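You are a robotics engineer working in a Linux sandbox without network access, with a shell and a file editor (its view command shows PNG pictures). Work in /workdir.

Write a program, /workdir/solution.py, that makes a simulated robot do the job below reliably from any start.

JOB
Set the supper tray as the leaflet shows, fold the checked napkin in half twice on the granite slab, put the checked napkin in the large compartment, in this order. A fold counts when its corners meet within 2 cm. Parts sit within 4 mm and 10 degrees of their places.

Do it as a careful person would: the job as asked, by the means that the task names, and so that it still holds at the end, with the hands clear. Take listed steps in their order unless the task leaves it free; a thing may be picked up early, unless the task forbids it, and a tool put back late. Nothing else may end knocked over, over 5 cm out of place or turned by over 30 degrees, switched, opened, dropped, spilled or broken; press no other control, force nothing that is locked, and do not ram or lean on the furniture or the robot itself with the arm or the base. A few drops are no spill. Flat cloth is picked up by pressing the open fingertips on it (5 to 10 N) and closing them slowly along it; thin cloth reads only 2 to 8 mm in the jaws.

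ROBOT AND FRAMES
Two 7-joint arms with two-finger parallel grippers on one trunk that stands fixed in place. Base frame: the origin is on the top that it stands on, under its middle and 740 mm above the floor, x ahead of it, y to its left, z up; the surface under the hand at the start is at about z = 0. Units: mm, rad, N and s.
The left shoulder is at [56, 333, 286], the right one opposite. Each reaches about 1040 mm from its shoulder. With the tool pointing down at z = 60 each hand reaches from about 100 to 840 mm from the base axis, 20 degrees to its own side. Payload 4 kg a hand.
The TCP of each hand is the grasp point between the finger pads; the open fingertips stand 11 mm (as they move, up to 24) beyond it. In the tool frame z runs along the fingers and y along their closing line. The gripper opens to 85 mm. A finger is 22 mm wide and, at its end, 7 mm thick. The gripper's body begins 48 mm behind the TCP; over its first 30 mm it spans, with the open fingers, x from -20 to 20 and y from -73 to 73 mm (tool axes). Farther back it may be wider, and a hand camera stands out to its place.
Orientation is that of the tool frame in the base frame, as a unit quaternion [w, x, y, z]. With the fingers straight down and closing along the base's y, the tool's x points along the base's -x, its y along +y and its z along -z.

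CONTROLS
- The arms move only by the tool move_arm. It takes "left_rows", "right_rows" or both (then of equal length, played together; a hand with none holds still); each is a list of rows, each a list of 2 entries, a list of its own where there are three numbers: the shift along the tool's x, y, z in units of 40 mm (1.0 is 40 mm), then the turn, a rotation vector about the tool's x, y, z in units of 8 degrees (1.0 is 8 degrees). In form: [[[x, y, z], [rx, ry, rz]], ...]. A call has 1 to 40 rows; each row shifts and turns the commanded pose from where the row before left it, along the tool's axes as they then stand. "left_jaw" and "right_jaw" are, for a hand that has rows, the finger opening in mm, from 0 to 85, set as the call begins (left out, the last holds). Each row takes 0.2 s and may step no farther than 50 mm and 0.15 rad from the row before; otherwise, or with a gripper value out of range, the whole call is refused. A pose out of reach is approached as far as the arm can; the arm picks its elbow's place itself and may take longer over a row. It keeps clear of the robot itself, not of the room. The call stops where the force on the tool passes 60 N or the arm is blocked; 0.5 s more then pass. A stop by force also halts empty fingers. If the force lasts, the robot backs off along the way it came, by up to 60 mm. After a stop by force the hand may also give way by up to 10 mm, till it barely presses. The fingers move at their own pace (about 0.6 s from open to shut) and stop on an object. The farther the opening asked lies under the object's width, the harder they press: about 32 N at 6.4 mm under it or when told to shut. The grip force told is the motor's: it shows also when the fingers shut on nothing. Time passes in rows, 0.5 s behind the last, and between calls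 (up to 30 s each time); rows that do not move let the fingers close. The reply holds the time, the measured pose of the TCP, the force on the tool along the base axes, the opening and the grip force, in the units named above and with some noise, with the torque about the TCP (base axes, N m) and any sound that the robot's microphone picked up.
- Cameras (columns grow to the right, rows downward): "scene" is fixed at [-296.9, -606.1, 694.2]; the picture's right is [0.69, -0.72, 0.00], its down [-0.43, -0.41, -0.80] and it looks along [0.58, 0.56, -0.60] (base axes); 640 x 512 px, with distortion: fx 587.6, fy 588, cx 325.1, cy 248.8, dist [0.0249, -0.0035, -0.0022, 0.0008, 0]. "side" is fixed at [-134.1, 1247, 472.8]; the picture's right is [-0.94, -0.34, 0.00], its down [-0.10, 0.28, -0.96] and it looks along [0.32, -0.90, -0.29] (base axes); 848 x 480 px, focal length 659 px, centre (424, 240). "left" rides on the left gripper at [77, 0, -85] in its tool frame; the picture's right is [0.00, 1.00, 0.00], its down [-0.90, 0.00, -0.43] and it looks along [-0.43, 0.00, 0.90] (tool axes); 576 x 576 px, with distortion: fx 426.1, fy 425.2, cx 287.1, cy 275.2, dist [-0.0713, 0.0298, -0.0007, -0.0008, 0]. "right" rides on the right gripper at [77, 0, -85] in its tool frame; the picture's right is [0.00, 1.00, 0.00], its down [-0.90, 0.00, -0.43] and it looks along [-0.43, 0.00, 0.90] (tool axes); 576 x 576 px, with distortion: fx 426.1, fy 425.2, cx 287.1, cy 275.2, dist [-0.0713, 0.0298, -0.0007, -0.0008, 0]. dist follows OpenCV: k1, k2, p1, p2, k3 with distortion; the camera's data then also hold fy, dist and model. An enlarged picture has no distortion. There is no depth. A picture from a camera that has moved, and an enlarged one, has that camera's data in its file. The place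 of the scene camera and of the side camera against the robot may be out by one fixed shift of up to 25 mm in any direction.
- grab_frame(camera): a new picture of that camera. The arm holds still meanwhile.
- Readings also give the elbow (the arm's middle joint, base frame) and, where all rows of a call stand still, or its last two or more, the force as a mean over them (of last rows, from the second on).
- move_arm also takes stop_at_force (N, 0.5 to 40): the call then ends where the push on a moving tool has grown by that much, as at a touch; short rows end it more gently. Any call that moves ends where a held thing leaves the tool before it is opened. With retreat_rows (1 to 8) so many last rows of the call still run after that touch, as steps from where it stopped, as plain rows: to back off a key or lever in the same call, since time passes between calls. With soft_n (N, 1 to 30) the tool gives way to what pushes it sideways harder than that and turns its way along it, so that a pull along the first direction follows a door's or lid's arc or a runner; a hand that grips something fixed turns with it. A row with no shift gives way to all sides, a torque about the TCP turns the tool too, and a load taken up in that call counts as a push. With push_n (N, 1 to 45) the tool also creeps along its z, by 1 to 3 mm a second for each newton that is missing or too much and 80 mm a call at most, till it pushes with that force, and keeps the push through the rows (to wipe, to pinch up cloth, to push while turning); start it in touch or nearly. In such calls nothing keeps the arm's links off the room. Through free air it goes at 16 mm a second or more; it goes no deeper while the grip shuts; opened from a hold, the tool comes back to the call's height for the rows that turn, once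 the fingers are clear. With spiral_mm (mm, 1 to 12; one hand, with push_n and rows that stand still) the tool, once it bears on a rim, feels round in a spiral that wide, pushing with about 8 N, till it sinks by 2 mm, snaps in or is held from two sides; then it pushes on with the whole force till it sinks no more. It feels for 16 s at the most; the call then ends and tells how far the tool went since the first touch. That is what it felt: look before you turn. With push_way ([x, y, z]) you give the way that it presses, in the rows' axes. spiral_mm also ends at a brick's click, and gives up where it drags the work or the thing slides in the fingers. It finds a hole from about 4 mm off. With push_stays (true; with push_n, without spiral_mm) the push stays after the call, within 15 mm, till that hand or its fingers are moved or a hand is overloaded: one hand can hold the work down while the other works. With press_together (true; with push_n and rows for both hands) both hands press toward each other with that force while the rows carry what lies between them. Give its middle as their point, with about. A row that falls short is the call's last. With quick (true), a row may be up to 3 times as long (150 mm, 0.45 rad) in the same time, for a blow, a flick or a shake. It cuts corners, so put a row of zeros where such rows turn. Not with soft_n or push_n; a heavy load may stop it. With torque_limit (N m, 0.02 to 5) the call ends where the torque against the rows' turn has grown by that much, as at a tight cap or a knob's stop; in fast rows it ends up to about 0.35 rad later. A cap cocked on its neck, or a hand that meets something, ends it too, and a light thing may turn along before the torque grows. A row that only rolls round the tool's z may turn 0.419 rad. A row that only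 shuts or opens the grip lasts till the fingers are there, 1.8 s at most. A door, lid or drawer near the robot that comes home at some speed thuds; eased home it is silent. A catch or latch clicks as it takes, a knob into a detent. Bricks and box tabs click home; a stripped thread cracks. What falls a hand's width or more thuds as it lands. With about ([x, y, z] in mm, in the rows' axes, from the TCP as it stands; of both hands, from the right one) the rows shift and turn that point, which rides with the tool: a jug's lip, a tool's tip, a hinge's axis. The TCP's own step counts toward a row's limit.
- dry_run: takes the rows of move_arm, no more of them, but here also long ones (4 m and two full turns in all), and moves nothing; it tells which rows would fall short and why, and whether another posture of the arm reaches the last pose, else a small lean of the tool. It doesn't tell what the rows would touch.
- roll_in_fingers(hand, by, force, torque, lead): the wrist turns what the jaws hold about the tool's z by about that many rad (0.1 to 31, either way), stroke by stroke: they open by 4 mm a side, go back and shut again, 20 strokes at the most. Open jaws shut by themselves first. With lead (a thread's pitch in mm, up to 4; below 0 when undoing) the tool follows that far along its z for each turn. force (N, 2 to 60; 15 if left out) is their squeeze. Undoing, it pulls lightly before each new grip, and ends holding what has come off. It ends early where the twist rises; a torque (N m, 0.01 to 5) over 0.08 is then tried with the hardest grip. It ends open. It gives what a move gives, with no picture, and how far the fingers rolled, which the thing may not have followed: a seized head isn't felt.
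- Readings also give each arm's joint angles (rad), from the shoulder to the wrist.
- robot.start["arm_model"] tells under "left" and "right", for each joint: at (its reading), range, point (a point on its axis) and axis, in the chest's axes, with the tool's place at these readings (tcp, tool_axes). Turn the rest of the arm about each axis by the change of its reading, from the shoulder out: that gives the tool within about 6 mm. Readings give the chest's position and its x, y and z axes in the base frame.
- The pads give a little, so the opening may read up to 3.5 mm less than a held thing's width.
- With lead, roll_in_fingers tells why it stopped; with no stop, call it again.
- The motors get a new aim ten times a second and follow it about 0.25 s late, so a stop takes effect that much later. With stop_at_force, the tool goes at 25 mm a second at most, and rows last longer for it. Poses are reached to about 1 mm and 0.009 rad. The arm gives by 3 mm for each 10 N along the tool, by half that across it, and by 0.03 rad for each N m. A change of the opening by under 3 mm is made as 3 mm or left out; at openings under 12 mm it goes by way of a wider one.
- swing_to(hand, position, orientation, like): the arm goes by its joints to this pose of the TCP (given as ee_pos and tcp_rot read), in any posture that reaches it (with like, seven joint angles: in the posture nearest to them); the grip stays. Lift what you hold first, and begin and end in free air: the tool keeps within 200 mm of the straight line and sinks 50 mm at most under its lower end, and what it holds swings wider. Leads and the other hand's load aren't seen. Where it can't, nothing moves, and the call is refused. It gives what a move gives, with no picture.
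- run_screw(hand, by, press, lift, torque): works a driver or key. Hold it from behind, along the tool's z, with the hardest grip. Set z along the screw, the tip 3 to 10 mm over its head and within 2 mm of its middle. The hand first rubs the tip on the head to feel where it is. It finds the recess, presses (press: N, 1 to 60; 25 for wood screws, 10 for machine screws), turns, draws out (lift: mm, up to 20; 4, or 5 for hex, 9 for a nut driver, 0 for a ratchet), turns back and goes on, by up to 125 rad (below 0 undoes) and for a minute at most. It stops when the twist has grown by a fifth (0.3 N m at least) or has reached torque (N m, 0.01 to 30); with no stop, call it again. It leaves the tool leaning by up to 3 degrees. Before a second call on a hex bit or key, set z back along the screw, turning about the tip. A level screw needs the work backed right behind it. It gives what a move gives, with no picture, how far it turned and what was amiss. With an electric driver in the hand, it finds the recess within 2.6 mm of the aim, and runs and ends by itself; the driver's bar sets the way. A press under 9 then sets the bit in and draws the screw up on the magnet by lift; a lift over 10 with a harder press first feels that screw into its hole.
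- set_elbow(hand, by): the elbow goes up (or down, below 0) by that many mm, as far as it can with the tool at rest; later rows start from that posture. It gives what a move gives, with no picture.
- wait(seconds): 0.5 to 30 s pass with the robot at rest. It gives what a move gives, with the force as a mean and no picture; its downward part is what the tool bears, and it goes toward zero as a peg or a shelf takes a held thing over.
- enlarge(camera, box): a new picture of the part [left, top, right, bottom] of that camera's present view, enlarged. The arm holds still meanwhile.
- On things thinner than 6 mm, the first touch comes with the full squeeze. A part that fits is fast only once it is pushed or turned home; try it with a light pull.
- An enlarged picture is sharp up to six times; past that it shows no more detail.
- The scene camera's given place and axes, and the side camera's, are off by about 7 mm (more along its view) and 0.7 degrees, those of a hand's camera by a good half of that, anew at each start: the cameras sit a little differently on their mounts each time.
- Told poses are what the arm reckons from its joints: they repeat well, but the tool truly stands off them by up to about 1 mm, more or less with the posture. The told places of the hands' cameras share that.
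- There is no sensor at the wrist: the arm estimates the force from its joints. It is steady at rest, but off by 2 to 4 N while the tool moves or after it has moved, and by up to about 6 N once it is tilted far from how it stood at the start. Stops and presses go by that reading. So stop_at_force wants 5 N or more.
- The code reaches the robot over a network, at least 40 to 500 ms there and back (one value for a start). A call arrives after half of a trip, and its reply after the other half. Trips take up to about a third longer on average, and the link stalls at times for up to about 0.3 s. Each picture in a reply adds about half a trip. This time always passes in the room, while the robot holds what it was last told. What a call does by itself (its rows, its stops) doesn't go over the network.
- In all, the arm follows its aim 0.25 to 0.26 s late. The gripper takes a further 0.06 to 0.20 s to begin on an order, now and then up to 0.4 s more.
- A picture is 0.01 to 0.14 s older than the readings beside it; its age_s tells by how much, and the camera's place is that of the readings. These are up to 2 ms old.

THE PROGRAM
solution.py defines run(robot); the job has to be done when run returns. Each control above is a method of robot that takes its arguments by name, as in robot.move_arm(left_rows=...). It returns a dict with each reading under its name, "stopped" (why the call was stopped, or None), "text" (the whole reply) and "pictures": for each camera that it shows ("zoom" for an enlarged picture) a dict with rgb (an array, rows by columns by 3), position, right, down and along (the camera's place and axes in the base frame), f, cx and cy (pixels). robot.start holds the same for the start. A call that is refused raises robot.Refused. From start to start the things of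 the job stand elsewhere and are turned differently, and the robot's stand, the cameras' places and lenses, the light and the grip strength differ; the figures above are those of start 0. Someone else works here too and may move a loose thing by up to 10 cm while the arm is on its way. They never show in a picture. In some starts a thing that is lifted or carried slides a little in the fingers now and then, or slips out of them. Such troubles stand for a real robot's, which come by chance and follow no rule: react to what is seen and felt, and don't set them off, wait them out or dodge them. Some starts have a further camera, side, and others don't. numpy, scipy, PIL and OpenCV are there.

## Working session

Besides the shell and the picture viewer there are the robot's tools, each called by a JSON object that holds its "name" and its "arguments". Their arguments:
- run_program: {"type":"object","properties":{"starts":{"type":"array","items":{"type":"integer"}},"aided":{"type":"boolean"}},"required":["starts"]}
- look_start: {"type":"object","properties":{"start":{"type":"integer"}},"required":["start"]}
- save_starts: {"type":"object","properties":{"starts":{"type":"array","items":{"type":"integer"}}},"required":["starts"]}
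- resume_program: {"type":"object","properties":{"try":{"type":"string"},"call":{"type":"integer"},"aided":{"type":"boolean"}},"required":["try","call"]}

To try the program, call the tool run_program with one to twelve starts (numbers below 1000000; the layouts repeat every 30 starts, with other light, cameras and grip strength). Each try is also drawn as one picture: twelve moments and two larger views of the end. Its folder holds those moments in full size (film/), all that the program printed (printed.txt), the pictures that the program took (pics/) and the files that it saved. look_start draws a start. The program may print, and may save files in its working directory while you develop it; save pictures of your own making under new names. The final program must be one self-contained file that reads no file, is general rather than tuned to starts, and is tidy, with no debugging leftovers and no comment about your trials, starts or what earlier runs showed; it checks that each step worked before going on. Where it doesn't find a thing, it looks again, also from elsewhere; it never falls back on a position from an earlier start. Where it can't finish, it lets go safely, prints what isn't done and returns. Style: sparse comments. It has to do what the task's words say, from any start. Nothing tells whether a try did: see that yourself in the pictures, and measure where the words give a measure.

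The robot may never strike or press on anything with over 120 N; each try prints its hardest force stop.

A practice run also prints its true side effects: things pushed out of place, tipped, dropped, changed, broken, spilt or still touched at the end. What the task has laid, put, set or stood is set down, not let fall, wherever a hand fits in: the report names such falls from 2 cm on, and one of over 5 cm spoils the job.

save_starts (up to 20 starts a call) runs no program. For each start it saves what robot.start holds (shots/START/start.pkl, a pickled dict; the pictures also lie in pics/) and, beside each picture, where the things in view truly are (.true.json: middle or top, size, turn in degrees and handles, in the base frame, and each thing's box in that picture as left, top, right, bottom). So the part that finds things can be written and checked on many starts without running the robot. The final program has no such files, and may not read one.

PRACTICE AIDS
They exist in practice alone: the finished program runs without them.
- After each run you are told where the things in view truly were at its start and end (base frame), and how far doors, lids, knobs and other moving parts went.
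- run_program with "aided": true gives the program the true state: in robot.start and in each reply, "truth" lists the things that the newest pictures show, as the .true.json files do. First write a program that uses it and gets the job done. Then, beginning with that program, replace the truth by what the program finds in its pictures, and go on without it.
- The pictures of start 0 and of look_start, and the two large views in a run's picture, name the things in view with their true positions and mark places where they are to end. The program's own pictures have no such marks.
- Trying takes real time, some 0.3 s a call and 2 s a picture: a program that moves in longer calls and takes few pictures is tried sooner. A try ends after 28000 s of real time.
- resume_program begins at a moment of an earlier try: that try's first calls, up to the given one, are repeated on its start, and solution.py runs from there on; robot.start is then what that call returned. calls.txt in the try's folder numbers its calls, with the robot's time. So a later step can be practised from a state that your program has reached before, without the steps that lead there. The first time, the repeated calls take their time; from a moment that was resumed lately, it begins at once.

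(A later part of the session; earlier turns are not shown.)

{"name": "run_program", "arguments": {"starts": [3963,3993,4023,4053,4083,4113,4143,4173,4203,4233,4263,4293], "aided": true}}

```text
start 3963: the program ran to its end; ended at 206 s after 58 calls; force stops 0; side effects: supper napkin is still touched; picture: runs/019_start3963/film.png
truly, at the start (base frame, mm): soup cup middle [98.0, -72.0, 34.0], turned -141.0 degrees; soup cup cover middle [260.0, -11.0, 17.0], turned -125.0 degrees; salt pot middle [429.0, 120.0, 27.0], turned 133.0 degrees; pepper pot middle [475.0, 150.0, 27.0], turned -144.0 degrees; relish dish middle [401.0, -43.0, 16.0], turned -117.0 degrees; beech soup spoon middle [228.0, 78.0, 7.0], turned -80.0 degrees; checked napkin middle [371.0, -594.0, 8.0], its own corners [[209.0, -422.0, 9.0], [202.0, -746.0, 9.0], [525.0, -759.0, 9.0], [532.0, -436.0, 9.0]], 100% lying open; granite slab top [371.0, -593.0, 8.0], turned -91.0 degrees; large compartment top [301.0, -192.0, 6.0], turned -91.0 degrees; leaflet middle [646.0, -178.0, 133.0], turned -91.0 degrees; supper tray middle [357.0, -223.0, 9.0], turned -91.0 degrees; empanada middle [422.0, 271.0, 23.0], turned -88.0 degrees
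truly, at the end (base frame, mm): soup cup middle [98.0, -72.0, 34.0], turned -141.0 degrees; soup cup cover middle [260.0, -11.0, 17.0], turned -125.0 degrees; salt pot middle [429.0, 120.0, 27.0], turned 133.0 degrees; pepper pot middle [475.0, 150.0, 27.0], turned -144.0 degrees; relish dish middle [401.0, -43.0, 16.0], turned -117.0 degrees; beech soup spoon middle [228.0, 78.0, 7.0], turned -80.0 degrees; checked napkin middle [397.0, -628.0, 16.0], its own corners [[303.0, -589.0, 9.0], [220.0, -688.0, 9.0], [542.0, -721.0, 9.0], [516.0, -637.0, 10.0]], 47% lying open; granite slab top [371.0, -593.0, 8.0], turned -91.0 degrees; large compartment top [301.0, -192.0, 6.0], turned -91.0 degrees
truly, parts that move: white pizza box left back ear turns from 90 (shut) to 0 (open) degrees: 0 at the start, 0 to 0 on the way, 0 at the end; white pizza box left lid wing turns from 90 (shut) to 0 (open) degrees: 0 at the start, 0 to 0 on the way, 0 at the end; white pizza box back wall turns from 90 (shut) to 0 (open) degrees: -0 at the start, -0 to -0 on the way, -0 at the end; white pizza box lid turns from 90 (shut) to 0 (open) degrees: 0 at the start, 0 to 0 on the way, 0 at the end; white pizza box left side turns from 90 (shut) to 0 (open) degrees: 0 at the start, 0 to 0 on the way, 0 at the end; white pizza box right lid wing turns from 90 (shut) to 0 (open) degrees: 0 at the start, 0 to 0 on the way, 0 at the end

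start 3993: the program ran to its end; ended at 201 s after 58 calls; force stops 0; side effects: supper napkin is still touched; picture: runs/019_start3993/film.png
truly, at the start (base frame, mm): soup cup middle [98.0, -72.0, 34.0], turned -141.0 degrees; soup cup cover middle [260.0, -11.0, 17.0], turned -125.0 degrees; salt pot middle [429.0, 120.0, 27.0], turned 133.0 degrees; pepper pot middle [475.0, 150.0, 27.0], turned -144.0 degrees; relish dish middle [401.0, -43.0, 16.0], turned -117.0 degrees; checked napkin middle [371.0, -594.0, 8.0], its own corners [[209.0, -422.0, 9.0], [202.0, -746.0, 9.0], [525.0, -759.0, 9.0], [532.0, -436.0, 9.0]], 100% lying open; granite slab top [371.0, -593.0, 8.0], turned -91.0 degrees; large compartment top [301.0, -192.0, 6.0], turned -91.0 degrees; leaflet middle [646.0, -178.0, 133.0], turned -91.0 degrees; supper tray middle [357.0, -223.0, 9.0], turned -91.0 degrees
truly, at the end (base frame, mm): soup cup middle [98.0, -72.0, 34.0], turned -141.0 degrees; salt pot middle [429.0, 120.0, 27.0], turned 133.0 degrees; pepper pot middle [475.0, 150.0, 27.0], turned -144.0 degrees; relish dish middle [401.0, -43.0, 16.0], turned -117.0 degrees; checked napkin middle [387.0, -623.0, 16.0], its own corners [[285.0, -606.0, 29.0], [211.0, -690.0, 9.0], [534.0, -710.0, 9.0], [503.0, -652.0, 15.0]], 48% lying open; granite slab top [371.0, -593.0, 8.0], turned -91.0 degrees; large compartment top [301.0, -192.0, 6.0], turned -91.0 degrees
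truly, parts that move: white pizza box right side turns from 90 (shut) to 0 (open) degrees: 0 at the start, 0 to 0 on the way, 0 at the end; white pizza box back wall turns from 90 (shut) to 0 (open) degrees: -0 at the start, -0 to -0 on the way, -0 at the end; white pizza box right back ear turns from 90 (shut) to 0 (open) degrees: 0 at the start, 0 to 0 on the way, 0 at the end; white pizza box left side turns from 90 (shut) to 0 (open) degrees: 0 at the start, 0 to 0 on the way, 0 at the end; white pizza box front wall turns from 90 (shut) to 0 (open) degrees: -0 at the start, -0 to -0 on the way, -0 at the end; white pizza box left back ear turns from 90 (shut) to 0 (open) degrees: 0 at the start, 0 to 0 on the way, 0 at the end

start 4023: the program ran to its end; ended at 215 s after 56 calls; force stops 0; side effects: supper napkin is still touched; picture: runs/019_start4023/film.png
truly, at the start (base frame, mm): soup cup middle [98.0, -72.0, 34.0], turned -141.0 degrees; soup cup cover middle [260.0, -11.0, 17.0], turned -125.0 degrees; salt pot middle [429.0, 120.0, 27.0], turned 133.0 degrees; pepper pot middle [475.0, 150.0, 27.0], turned -144.0 degrees; relish dish middle [401.0, -43.0, 16.0], turned -117.0 degrees; beech soup spoon middle [228.0, 78.0, 7.0], turned -80.0 degrees; checked napkin middle [371.0, -594.0, 8.0], its own corners [[209.0, -422.0, 9.0], [202.0, -746.0, 9.0], [525.0, -759.0, 9.0], [532.0, -436.0, 9.0]], 100% lying open; granite slab top [371.0, -593.0, 8.0], turned -91.0 degrees; large compartment top [301.0, -192.0, 6.0], turned -91.0 degrees; leaflet middle [646.0, -178.0, 133.0], turned -91.0 degrees; supper tray middle [357.0, -223.0, 9.0], turned -91.0 degrees; empanada middle [422.0, 271.0, 23.0], turned -88.0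 degrees
truly, at the end (base frame, mm): soup cup middle [98.0, -72.0, 34.0], turned -141.0 degrees; soup cup cover middle [260.0, -11.0, 17.0], turned -125.0 degrees; salt pot middle [429.0, 120.0, 27.0], turned 133.0 degrees; pepper pot middle [475.0, 150.0, 27.0], turned -144.0 degrees; relish dish middle [401.0, -43.0, 16.0], turned -117.0 degrees; beech soup spoon middle [228.0, 78.0, 7.0], turned -80.0 degrees; checked napkin middle [387.0, -629.0, 15.0], its own corners [[266.0, -573.0, 12.0], [211.0, -685.0, 9.0], [531.0, -725.0, 9.0], [476.0, -649.0, 23.0]], 47% lying open; granite slab top [371.0, -593.0, 8.0], turned -91.0 degrees; large compartment top [301.0, -192.0, 6.0], turned -91.0 degrees
truly, parts that move: white pizza box back wall turns from 90 (shut) to 0 (open) degrees: -0 at the start, -0 to -0 on the way, -0 at the end; white pizza box right lid wing turns from 90 (shut) to 0 (open) degrees: 0 at the start, 0 to 0 on the way, 0 at the end; white pizza box right back ear turns from 90 (shut) to 0 (open) degrees: 0 at the start, 0 to 0 on the way, 0 at the end; white pizza box right side turns from 90 (shut) to 0 (open) degrees: 0 at the start, 0 to 0 on the way, 0 at the end; white pizza box front wall turns from 90 (shut) to 0 (open) degrees: -0 at the start, -0 to -0 on the way, -0 at the end

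start 4053: the program ran to its end; ended at 210 s after 61 calls; force stops 0; side effects: supper napkin is still touched; picture: runs/019_start4053/film.png
truly, at the start (base frame, mm): soup cup middle [98.0, -72.0, 34.0], turned -141.0 degrees; soup cup cover middle [260.0, -11.0, 17.0], turned -125.0 degrees; salt pot middle [429.0, 120.0, 27.0], turned 133.0 degrees; pepper pot middle [475.0, 150.0, 27.0], turned -144.0 degrees; relish dish middle [401.0, -43.0, 16.0], turned -117.0 degrees; beech soup spoon middle [228.0, 78.0, 7.0], turned -80.0 degrees; checked napkin middle [371.0, -594.0, 8.0], its own corners [[209.0, -422.0, 9.0], [202.0, -746.0, 9.0], [525.0, -759.0, 9.0], [532.0, -436.0, 9.0]], 100% lying open; granite slab top [371.0, -593.0, 8.0], turned -91.0 degrees; large compartment top [301.0, -192.0, 6.0], turned -91.0 degrees; leaflet middle [646.0, -178.0, 133.0], turned -91.0 degrees; supper tray middle [357.0, -223.0, 9.0], turned -91.0 degrees; empanada middle [422.0, 271.0, 23.0], turned -88.0 degrees
truly, at the end (base frame, mm): soup cup middle [98.0, -72.0, 34.0], turned -141.0 degrees; soup cup cover middle [260.0, -11.0, 17.0], turned -125.0 degrees; salt pot middle [429.0, 120.0, 27.0], turned 133.0 degrees; pepper pot middle [475.0, 150.0, 27.0], turned -144.0 degrees; relish dish middle [401.0, -43.0, 16.0], turned -117.0 degrees; beech soup spoon middle [228.0, 78.0, 7.0], turned -80.0 degrees; checked napkin middle [374.0, -623.0, 17.0], its own corners [[258.0, -557.0, 14.0], [197.0, -661.0, 9.0], [510.0, -724.0, 9.0], [472.0, -632.0, 23.0]], 44% lying open; granite slab top [371.0, -593.0, 8.0], turned -91.0 degrees; large compartment top [301.0, -192.0, 6.0], turned -91.0 degrees

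start 4083: the program ran to its end; ended at 212 s after 58 calls; force stops 0; side effects: supper napkin is still touched; picture: runs/019_start4083/film.png
truly, at the start (base frame, mm): soup cup middle [98.0, -72.0, 34.0], turned -141.0 degrees; soup cup cover middle [260.0, -11.0, 17.0], turned -125.0 degrees; salt pot middle [429.0, 120.0, 27.0], turned 133.0 degrees; pepper pot middle [475.0, 150.0, 27.0], turned -144.0 degrees; relish dish middle [401.0, -43.0, 16.0], turned -117.0 degrees; beech soup spoon middle [228.0, 78.0, 7.0], turned -80.0 degrees; checked napkin middle [371.0, -594.0, 8.0], its own corners [[209.0, -422.0, 9.0], [202.0, -746.0, 9.0], [525.0, -759.0, 9.0], [532.0, -436.0, 9.0]], 100% lying open; granite slab top [371.0, -593.0, 8.0], turned -91.0 degrees; large compartment top [301.0, -192.0, 6.0], turned -91.0 degrees; leaflet middle [646.0, -178.0, 133.0], turned -91.0 degrees; supper tray middle [357.0, -223.0, 9.0], turned -91.0 degrees; empanada middle [422.0, 271.0, 23.0], turned -88.0 degrees
truly, at the end (base frame, mm): soup cup middle [98.0, -72.0, 34.0], turned -141.0 degrees; soup cup cover middle [260.0, -11.0, 17.0], turned -125.0 degrees; salt pot middle [429.0, 120.0, 27.0], turned 133.0 degrees; pepper pot middle [475.0, 150.0, 27.0], turned -144.0 degrees; relish dish middle [401.0, -43.0, 16.0], turned -117.0 degrees; beech soup spoon middle [228.0, 78.0, 7.0], turned -80.0 degrees; checked napkin middle [399.0, -642.0, 13.0], its own corners [[293.0, -587.0, 13.0], [228.0, -713.0, 9.0], [551.0, -721.0, 9.0], [493.0, -633.0, 16.0]], 49% lying open; granite slab top [371.0, -593.0, 8.0], turned -91.0 degrees; large compartment top [301.0, -192.0, 6.0], turned -91.0 degrees
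truly, parts that move: white pizza box back wall turns from 90 (shut) to 0 (open) degrees: -0 at the start, -0 to -0 on the way, -0 at the end; white pizza box lid turns from 90 (shut) to 0 (open) degrees: 0 at the start, 0 to 0 on the way, 0 at the end; white pizza box right lid wing turns from 90 (shut) to 0 (open) degrees: 0 at the start, 0 to 0 on the way, 0 at the end; white pizza box lid flap turns from 90 (shut) to 0 (open) degrees: 0 at the start, 0 to 0 on the way, 0 at the end; white pizza box right back ear turns from 90 (shut) to 0 (open) degrees: 0 at the start, 0 to 0 on the way, 0 at the end

start 4113: the program ran to its end; ended at 199 s after 58 calls; force stops 0; side effects: supper napkin is still touched; picture: runs/019_start4113/film.png
truly, at the start (base frame, mm): soup cup middle [98.0, -72.0, 34.0], turned -141.0 degrees; soup cup cover middle [260.0, -11.0, 17.0], turned -125.0 degrees; salt pot middle [429.0, 120.0, 27.0], turned 133.0 degrees; pepper pot middle [475.0, 150.0, 27.0], turned -144.0 degrees; relish dish middle [401.0, -43.0, 16.0], turned -117.0 degrees; beech soup spoon middle [228.0, 78.0, 7.0], turned -80.0 degrees; checked napkin middle [371.0, -594.0, 8.0], its own corners [[209.0, -422.0, 9.0], [202.0, -746.0, 9.0], [525.0, -759.0, 9.0], [532.0, -436.0, 9.0]], 100% lying open; granite slab top [371.0, -593.0, 8.0], turned -91.0 degrees; large compartment top [301.0, -192.0, 6.0], turned -91.0 degrees; leaflet middle [646.0, -178.0, 133.0], turned -91.0 degrees; supper tray middle [357.0, -223.0, 9.0], turned -91.0 degrees; empanada middle [422.0, 271.0, 23.0], turned -88.0 degrees
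truly, at the end (base frame, mm): soup cup middle [98.0, -72.0, 34.0], turned -141.0 degrees; soup cup cover middle [260.0, -11.0, 17.0], turned -125.0 degrees; salt pot middle [429.0, 120.0, 27.0], turned 133.0 degrees; pepper pot middle [475.0, 150.0, 27.0], turned -144.0 degrees; relish dish middle [401.0, -43.0, 16.0], turned -117.0 degrees; beech soup spoon middle [228.0, 78.0, 7.0], turned -80.0 degrees; checked napkin middle [387.0, -636.0, 17.0], its own corners [[281.0, -608.0, 9.0], [213.0, -699.0, 9.0], [534.0, -725.0, 9.0], [500.0, -637.0, 30.0]], 48% lying open; granite slab top [371.0, -593.0, 8.0], turned -91.0 degrees; large compartment top [301.0, -192.0, 6.0], turned -91.0 degrees
truly, parts that move: white pizza box left back ear turns from 90 (shut) to 0 (open) degrees: 0 at the start, 0 to 0 on the way, 0 at the end; white pizza box left lid wing turns from 90 (shut) to 0 (open) degrees: 0 at the start, 0 to 0 on the way, 0 at the end; white pizza box back wall turns from 90 (shut) to 0 (open) degrees: -0 at the start, -0 to -0 on the way, -0 at the end; white pizza box lid turns from 90 (shut) to 0 (open) degrees: 0 at the start, 0 to 0 on the way, 0 at the end; white pizza box left side turns from 90 (shut) to 0 (open) degrees: 0 at the start, 0 to 0 on the way, 0 at the end; white pizza box lid flap turns from 90 (shut) to 0 (open) degrees: 0 at the start, 0 to 0 on the way, 0 at the end

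start 4143: the program ran to its end; ended at 185 s after 56 calls; force stops 0; side effects: supper napkin is still touched; picture: runs/019_start4143/film.png
truly, at the start (base frame, mm): soup cup middle [98.0, -72.0, 34.0], turned -141.0 degrees; soup cup cover middle [260.0, -11.0, 17.0], turned -125.0 degrees; salt pot middle [429.0, 120.0, 27.0], turned 133.0 degrees; pepper pot middle [475.0, 150.0, 27.0], turned -144.0 degrees; relish dish middle [401.0, -43.0, 16.0], turned -117.0 degrees; beech soup spoon middle [228.0, 78.0, 7.0], turned -80.0 degrees; checked napkin middle [371.0, -594.0, 8.0], its own corners [[209.0, -422.0, 9.0], [202.0, -746.0, 9.0], [525.0, -759.0, 9.0], [532.0, -436.0, 9.0]], 100% lying open; granite slab top [371.0, -593.0, 8.0], turned -91.0 degrees; large compartment top [301.0, -192.0, 6.0], turned -91.0 degrees; supper tray middle [357.0, -223.0, 9.0], turned -91.0 degrees; leaflet middle [646.0, -178.0, 133.0], turned -91.0 degrees; empanada middle [422.0, 271.0, 23.0], turned -88.0 degrees; empanada middle [340.0, 272.0, 23.0], turned -97.0 degrees
truly, at the end (base frame, mm): soup cup middle [98.0, -72.0, 34.0], turned -141.0 degrees; soup cup cover middle [260.0, -11.0, 17.0], turned -125.0 degrees; salt pot middle [429.0, 120.0, 27.0], turned 133.0 degrees; pepper pot middle [475.0, 150.0, 27.0], turned -144.0 degrees; relish dish middle [401.0, -43.0, 16.0], turned -117.0 degrees; beech soup spoon middle [228.0, 78.0, 7.0], turned -80.0 degrees; checked napkin middle [402.0, -652.0, 16.0], its own corners [[330.0, -647.0, 9.0], [225.0, -719.0, 9.0], [548.0, -737.0, 9.0], [514.0, -665.0, 11.0]], 47% lying open; granite slab top [371.0, -593.0, 8.0], turned -91.0 degrees; large compartment top [301.0, -192.0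, 6.0], turned -91.0 degrees
truly, parts that move: white pizza box left back ear turns from 90 (shut) to 0 (open) degrees: 0 at the start, 0 to 0 on the way, 0 at the end

start 4173: the program ran to its end; ended at 213 s after 58 calls; force stops 0; side effects: supper napkin is still touched; picture: runs/019_start4173/film.png
truly, at the start (base frame, mm): soup cup middle [98.0, -72.0, 34.0], turned -141.0 degrees; soup cup cover middle [260.0, -11.0, 17.0], turned -125.0 degrees; salt pot middle [429.0, 120.0, 27.0], turned 133.0 degrees; pepper pot middle [475.0, 150.0, 27.0], turned -144.0 degrees; relish dish middle [401.0, -43.0, 16.0], turned -117.0 degrees; beech soup spoon middle [228.0, 78.0, 7.0], turned -80.0 degrees; checked napkin middle [371.0, -594.0, 8.0], its own corners [[209.0, -422.0, 9.0], [202.0, -746.0, 9.0], [525.0, -759.0, 9.0], [532.0, -436.0, 9.0]], 100% lying open; granite slab top [371.0, -593.0, 8.0], turned -91.0 degrees; large compartment top [301.0, -192.0, 6.0], turned -91.0 degrees; leaflet middle [646.0, -178.0, 133.0], turned -91.0 degrees; supper tray middle [357.0, -223.0, 9.0], turned -91.0 degrees; empanada middle [422.0, 271.0, 23.0], turned -88.0 degrees
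truly, at the end (base frame, mm): soup cup middle [98.0, -72.0, 34.0], turned -141.0 degrees; soup cup cover middle [260.0, -11.0, 17.0], turned -125.0 degrees; salt pot middle [429.0, 120.0, 27.0], turned 133.0 degrees; pepper pot middle [475.0, 150.0, 27.0], turned -144.0 degrees; relish dish middle [401.0, -43.0, 16.0], turned -117.0 degrees; beech soup spoon middle [228.0, 78.0, 7.0], turned -80.0 degrees; checked napkin middle [432.0, -593.0, 15.0], its own corners [[322.0, -578.0, 9.0], [251.0, -643.0, 9.0], [572.0, -689.0, 9.0], [520.0, -635.0, 19.0]], 47% lying open; granite slab top [371.0, -593.0, 8.0], turned -91.0 degrees; large compartment top [301.0, -192.0, 6.0], turned -91.0 degrees
truly, parts that move: white pizza box back wall turns from 90 (shut) to 0 (open) degrees: -0 at the start, -0 to -0 on the way, -0 at the end; white pizza box left back ear turns from 90 (shut) to 0 (open) degrees: 0 at the start, 0 to 0 on the way, 0 at the end; white pizza box left lid wing turns from 90 (shut) to 0 (open) degrees: 0 at the start, 0 to 0 on the way, 0 at the end; white pizza box lid turns from 90 (shut) to 0 (open) degrees: 0 at the start, 0 to 0 on the way, 0 at the end; white pizza box left side turns from 90 (shut) to 0 (open) degrees: 0 at the start, 0 to 0 on the way, 0 at the end; white pizza box lid flap turns from 90 (shut) to 0 (open) degrees: 0 at the start, 0 to 0 on the way, 0 at the end

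start 4203: the program ran to its end; ended at 220 s after 61 calls; force stops 0; side effects: supper napkin is still touched; picture: runs/019_start4203/film.png
truly, at the start (base frame, mm): soup cup middle [98.0, -72.0, 34.0], turned -141.0 degrees; soup cup cover middle [260.0, -11.0, 17.0], turned -125.0 degrees; salt pot middle [429.0, 120.0, 27.0], turned 133.0 degrees; pepper pot middle [475.0, 150.0, 27.0], turned -144.0 degrees; relish dish middle [401.0, -43.0, 16.0], turned -117.0 degrees; beech soup spoon middle [228.0, 78.0, 7.0], turned -80.0 degrees; checked napkin middle [371.0, -594.0, 8.0], its own corners [[209.0, -422.0, 9.0], [202.0, -746.0, 9.0], [525.0, -759.0, 9.0], [532.0, -436.0, 9.0]], 100% lying open; granite slab top [371.0, -593.0, 8.0], turned -91.0 degrees; large compartment top [301.0, -192.0, 6.0], turned -91.0 degrees; leaflet middle [646.0, -178.0, 133.0], turned -91.0 degrees; supper tray middle [357.0, -223.0, 9.0], turned -91.0 degrees; empanada middle [422.0, 271.0, 23.0], turned -88.0 degrees
truly, at the end (base frame, mm): soup cup middle [98.0, -72.0, 34.0], turned -141.0 degrees; soup cup cover middle [260.0, -11.0, 17.0], turned -125.0 degrees; salt pot middle [429.0, 120.0, 27.0], turned 133.0 degrees; pepper pot middle [475.0, 150.0, 27.0], turned -144.0 degrees; relish dish middle [401.0, -43.0, 16.0], turned -117.0 degrees; beech soup spoon middle [228.0, 78.0, 7.0], turned -80.0 degrees; checked napkin middle [381.0, -643.0, 16.0], its own corners [[289.0, -631.0, 9.0], [208.0, -715.0, 9.0], [531.0, -729.0, 9.0], [480.0, -646.0, 12.0]], 47% lying open; granite slab top [371.0, -593.0, 8.0], turned -91.0 degrees; large compartment top [301.0, -192.0, 6.0], turned -91.0 degrees
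truly, parts that move: white pizza box left back ear turns from 90 (shut) to 0 (open) degrees: 0 at the start, 0 to 0 on the way, 0 at the end; white pizza box back wall turns from 90 (shut) to 0 (open) degrees: -0 at the start, -0 to -0 on the way, -0 at the end; white pizza box left lid wing turns from 90 (shut) to 0 (open) degrees: 0 at the start, 0 to 0 on the way, 0 at the end; white pizza box lid turns from 90 (shut) to 0 (open) degrees: 0 at the start, 0 to 0 on the way, 0 at the end; white pizza box left side turns from 90 (shut) to 0 (open) degrees: 0 at the start, 0 to 0 on the way, 0 at the end; white pizza box lid flap turns from 90 (shut) to 0 (open) degrees: 0 at the start, 0 to 0 on the way, 0 at the end

start 4233: the program ran to its end; ended at 200 s after 56 calls; force stops 0; side effects: supper napkin is still touched; picture: runs/019_start4233/film.png
truly, at the start (base frame, mm): soup cup middle [98.0, -72.0, 34.0], turned -141.0 degrees; soup cup cover middle [260.0, -11.0, 17.0], turned -125.0 degrees; salt pot middle [429.0, 120.0, 27.0], turned 133.0 degrees; pepper pot middle [475.0, 150.0, 27.0], turned -144.0 degrees; relish dish middle [401.0, -43.0, 16.0], turned -117.0 degrees; beech soup spoon middle [228.0, 78.0, 7.0], turned -80.0 degrees; checked napkin middle [371.0, -594.0, 8.0], its own corners [[209.0, -422.0, 9.0], [202.0, -746.0, 9.0], [525.0, -759.0, 9.0], [532.0, -436.0, 9.0]], 100% lying open; granite slab top [371.0, -593.0, 8.0], turned -91.0 degrees; large compartment top [301.0, -192.0, 6.0], turned -91.0 degrees; supper tray middle [357.0, -223.0, 9.0], turned -91.0 degrees; leaflet middle [646.0, -178.0, 133.0], turned -91.0 degrees; empanada middle [422.0, 271.0, 23.0], turned -88.0 degrees; empanada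 middle [340.0, 272.0, 23.0], turned -97.0 degrees; walnut board middle [340.0, 272.0, 6.0], turned -91.0 degrees; empanada middle [258.0, 273.0, 23.0], turned -86.0 degrees
truly, at the end (base frame, mm): soup cup middle [98.0, -72.0, 34.0], turned -141.0 degrees; soup cup cover middle [260.0, -11.0, 17.0], turned -125.0 degrees; salt pot middle [429.0, 120.0, 27.0], turned 133.0 degrees; pepper pot middle [475.0, 150.0, 27.0], turned -144.0 degrees; relish dish middle [401.0, -43.0, 16.0], turned -117.0 degrees; beech soup spoon middle [228.0, 78.0, 7.0], turned -80.0 degrees; checked napkin middle [405.0, -618.0, 16.0], its own corners [[297.0, -600.0, 9.0], [233.0, -672.0, 9.0], [555.0, -703.0, 9.0], [504.0, -637.0, 9.0]], 46% lying open; granite slab top [371.0, -593.0, 8.0], turned -91.0 degrees; large compartment top [301.0, -192.0, 6.0], turned -91.0 degrees
truly, parts that move: white pizza box left back ear turns from 90 (shut) to 0 (open) degrees: 0 at the start, 0 to 0 on the way, 0 at the end; white pizza box left lid wing turns from 90 (shut) to 0 (open) degrees: 0 at the start, 0 to 0 on the way, 0 at the end

start 4263: the program ran to its end; ended at 183 s after 52 calls; force stops 0; side effects: supper napkin is still touched; picture: runs/019_start4263/film.png
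truly, at the start (base frame, mm): soup cup middle [98.0, -72.0, 34.0], turned -141.0 degrees; soup cup cover middle [260.0, -11.0, 17.0], turned -125.0 degrees; salt pot middle [429.0, 120.0, 27.0], turned 133.0 degrees; pepper pot middle [475.0, 150.0, 27.0], turned -144.0 degrees; relish dish middle [401.0, -43.0, 16.0], turned -117.0 degrees; beech soup spoon middle [228.0, 78.0, 7.0], turned -80.0 degrees; checked napkin middle [371.0, -594.0, 8.0], its own corners [[209.0, -422.0, 9.0], [202.0, -746.0, 9.0], [525.0, -759.0, 9.0], [532.0, -436.0, 9.0]], 100% lying open; granite slab top [371.0, -593.0, 8.0], turned -91.0 degrees; large compartment top [301.0, -192.0, 6.0], turned -91.0 degrees; supper tray middle [357.0, -223.0, 9.0], turned -91.0 degrees; leaflet middle [646.0, -178.0, 133.0], turned -91.0 degrees; empanada middle [422.0, 271.0, 23.0], turned -88.0 degrees; empanada middle [340.0, 272.0, 23.0], turned -97.0 degrees; walnut board middle [340.0, 272.0, 6.0], turned -91.0 degrees; empanada middle [258.0, 273.0, 23.0], turned -86.0 degrees
truly, at the end (base frame, mm): soup cup middle [98.0, -72.0, 34.0], turned -141.0 degrees; soup cup cover middle [260.0, -11.0, 17.0], turned -125.0 degrees; salt pot middle [429.0, 120.0, 27.0], turned 133.0 degrees; pepper pot middle [475.0, 150.0, 27.0], turned -144.0 degrees; relish dish middle [401.0, -43.0, 16.0], turned -117.0 degrees; beech soup spoon middle [228.0, 78.0, 7.0], turned -80.0 degrees; checked napkin middle [410.0, -613.0, 10.0], its own corners [[242.0, -572.0, 28.0], [279.0, -791.0, 8.0], [594.0, -732.0, 1.0], [503.0, -483.0, 17.0]], 90% lying open; granite slab top [371.0, -593.0, 8.0], turned -91.0 degrees; large compartment top [301.0, -192.0, 6.0], turned -91.0 degrees; supper tray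 middle [357.0, -223.0, 9.0], turned -91.0 degrees; leaflet middle [646.0, -178.0, 133.0], turned -91.0 degrees

start 4293: the program ran to its end; ended at 206 s after 60 calls; force stops 0; side effects: supper napkin is still touched; picture: runs/019_start4293/film.png
truly, at the start (base frame, mm): soup cup middle [98.0, -72.0, 34.0], turned -141.0 degrees; soup cup cover middle [260.0, -11.0, 17.0], turned -125.0 degrees; salt pot middle [429.0, 120.0, 27.0], turned 133.0 degrees; pepper pot middle [475.0, 150.0, 27.0], turned -144.0 degrees; relish dish middle [401.0, -43.0, 16.0], turned -117.0 degrees; beech soup spoon middle [228.0, 78.0, 7.0], turned -80.0 degrees; checked napkin middle [371.0, -594.0, 8.0], its own corners [[209.0, -422.0, 9.0], [202.0, -746.0, 9.0], [525.0, -759.0, 9.0], [532.0, -436.0, 9.0]], 100% lying open; granite slab top [371.0, -593.0, 8.0], turned -91.0 degrees; large compartment top [301.0, -192.0, 6.0], turned -91.0 degrees; supper tray middle [357.0, -223.0, 9.0], turned -91.0 degrees; leaflet middle [646.0, -178.0, 133.0], turned -91.0 degrees; empanada middle [422.0, 271.0, 23.0], turned -88.0 degrees; empanada middle [340.0, 272.0, 23.0], turned -97.0 degrees; walnut board middle [340.0, 272.0, 6.0], turned -91.0 degrees; empanada middle [258.0, 273.0, 23.0], turned -86.0 degrees
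truly, at the end (base frame, mm): soup cup middle [98.0, -72.0, 34.0], turned -141.0 degrees; soup cup cover middle [260.0, -11.0, 17.0], turned -125.0 degrees; salt pot middle [429.0, 120.0, 27.0], turned 133.0 degrees; pepper pot middle [475.0, 150.0, 27.0], turned -144.0 degrees; relish dish middle [401.0, -43.0, 16.0], turned -117.0 degrees; beech soup spoon middle [228.0, 78.0, 7.0], turned -80.0 degrees; checked napkin middle [394.0, -633.0, 16.0], its own corners [[293.0, -610.0, 9.0], [215.0, -684.0, 9.0], [536.0, -727.0, 9.0], [527.0, -666.0, 25.0]], 46% lying open; granite slab top [371.0, -593.0, 8.0], turned -91.0 degrees; large compartment top [301.0, -192.0, 6.0], turned -91.0 degrees
```

```bash
cd /workdir; ls; ls dev tmp; ls runs | tail -15; wc dev/*.py
```

```text
dev
pics
runs
shots
solution.py
start0
tmp
dev:
a_motion.py
b_view.py
c_cloth.py
kin_test.py
x1.py
x10.py
x11.py
x12.py
x13.py
x14.py
x15.py
x16.py
x2.py
x3.py
x4.py
x5.py
x6.py
x7.py
x8.py
x9.py
xl.py
xlib.py
xm.py
xn.py

tmp:
build.sh
log.txt
m1.png
m2.png
m3.png
mk.sh
mk_start3960
mk_start3961
mk_start3962
mk_start3963
mk_start3967
mk_start3973
mk_start3983
mock.py
mont.py
mounts.pkl
runm.py
s2.sh
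s3.sh
sum.sh
t.py
t1.py
t2.py
t3.py
t4.py
t5.py
tab.py
trays.pkl
vl.py
vl2.py
018_start3871
018_start3901
018_start3931
019_start3963
019_start3993
019_start4023
019_start4053
019_start4083
019_start4113
019_start4143
019_start4173
019_start4203
019_start4233
019_start4263
019_start4293
  365  1966 15892 dev/a_motion.py
  123   842  6646 dev/b_view.py
   66   482  3757 dev/c_cloth.py
   39   106  2123 dev/kin_test.py
   38   202  1527 dev/x1.py
   69   691  4073 dev/x10.py
   54   550  3307 dev/x11.py
   57   658  3891 dev/x12.py
   54   369  2635 dev/x13.py
   44   549  3080 dev/x14.py
   60   728  4051 dev/x15.py
   66   798  4959 dev/x16.py
   23   183  1008 dev/x2.py
   15   163   848 dev/x3.py
   15   174   965 dev/x4.py
   20   191  1123 dev/x5.py
   26   234  1482 dev/x6.py
   31   298  1681 dev/x7.py
   37   333  1980 dev/x8.py
   30   371  2178 dev/x9.py
  192  1342  9615 dev/xl.py
   91   536  4383 dev/xlib.py
   49   440  2952 dev/xm.py
  112  1024  7428 dev/xn.py
 1676 13230 91584 total
```

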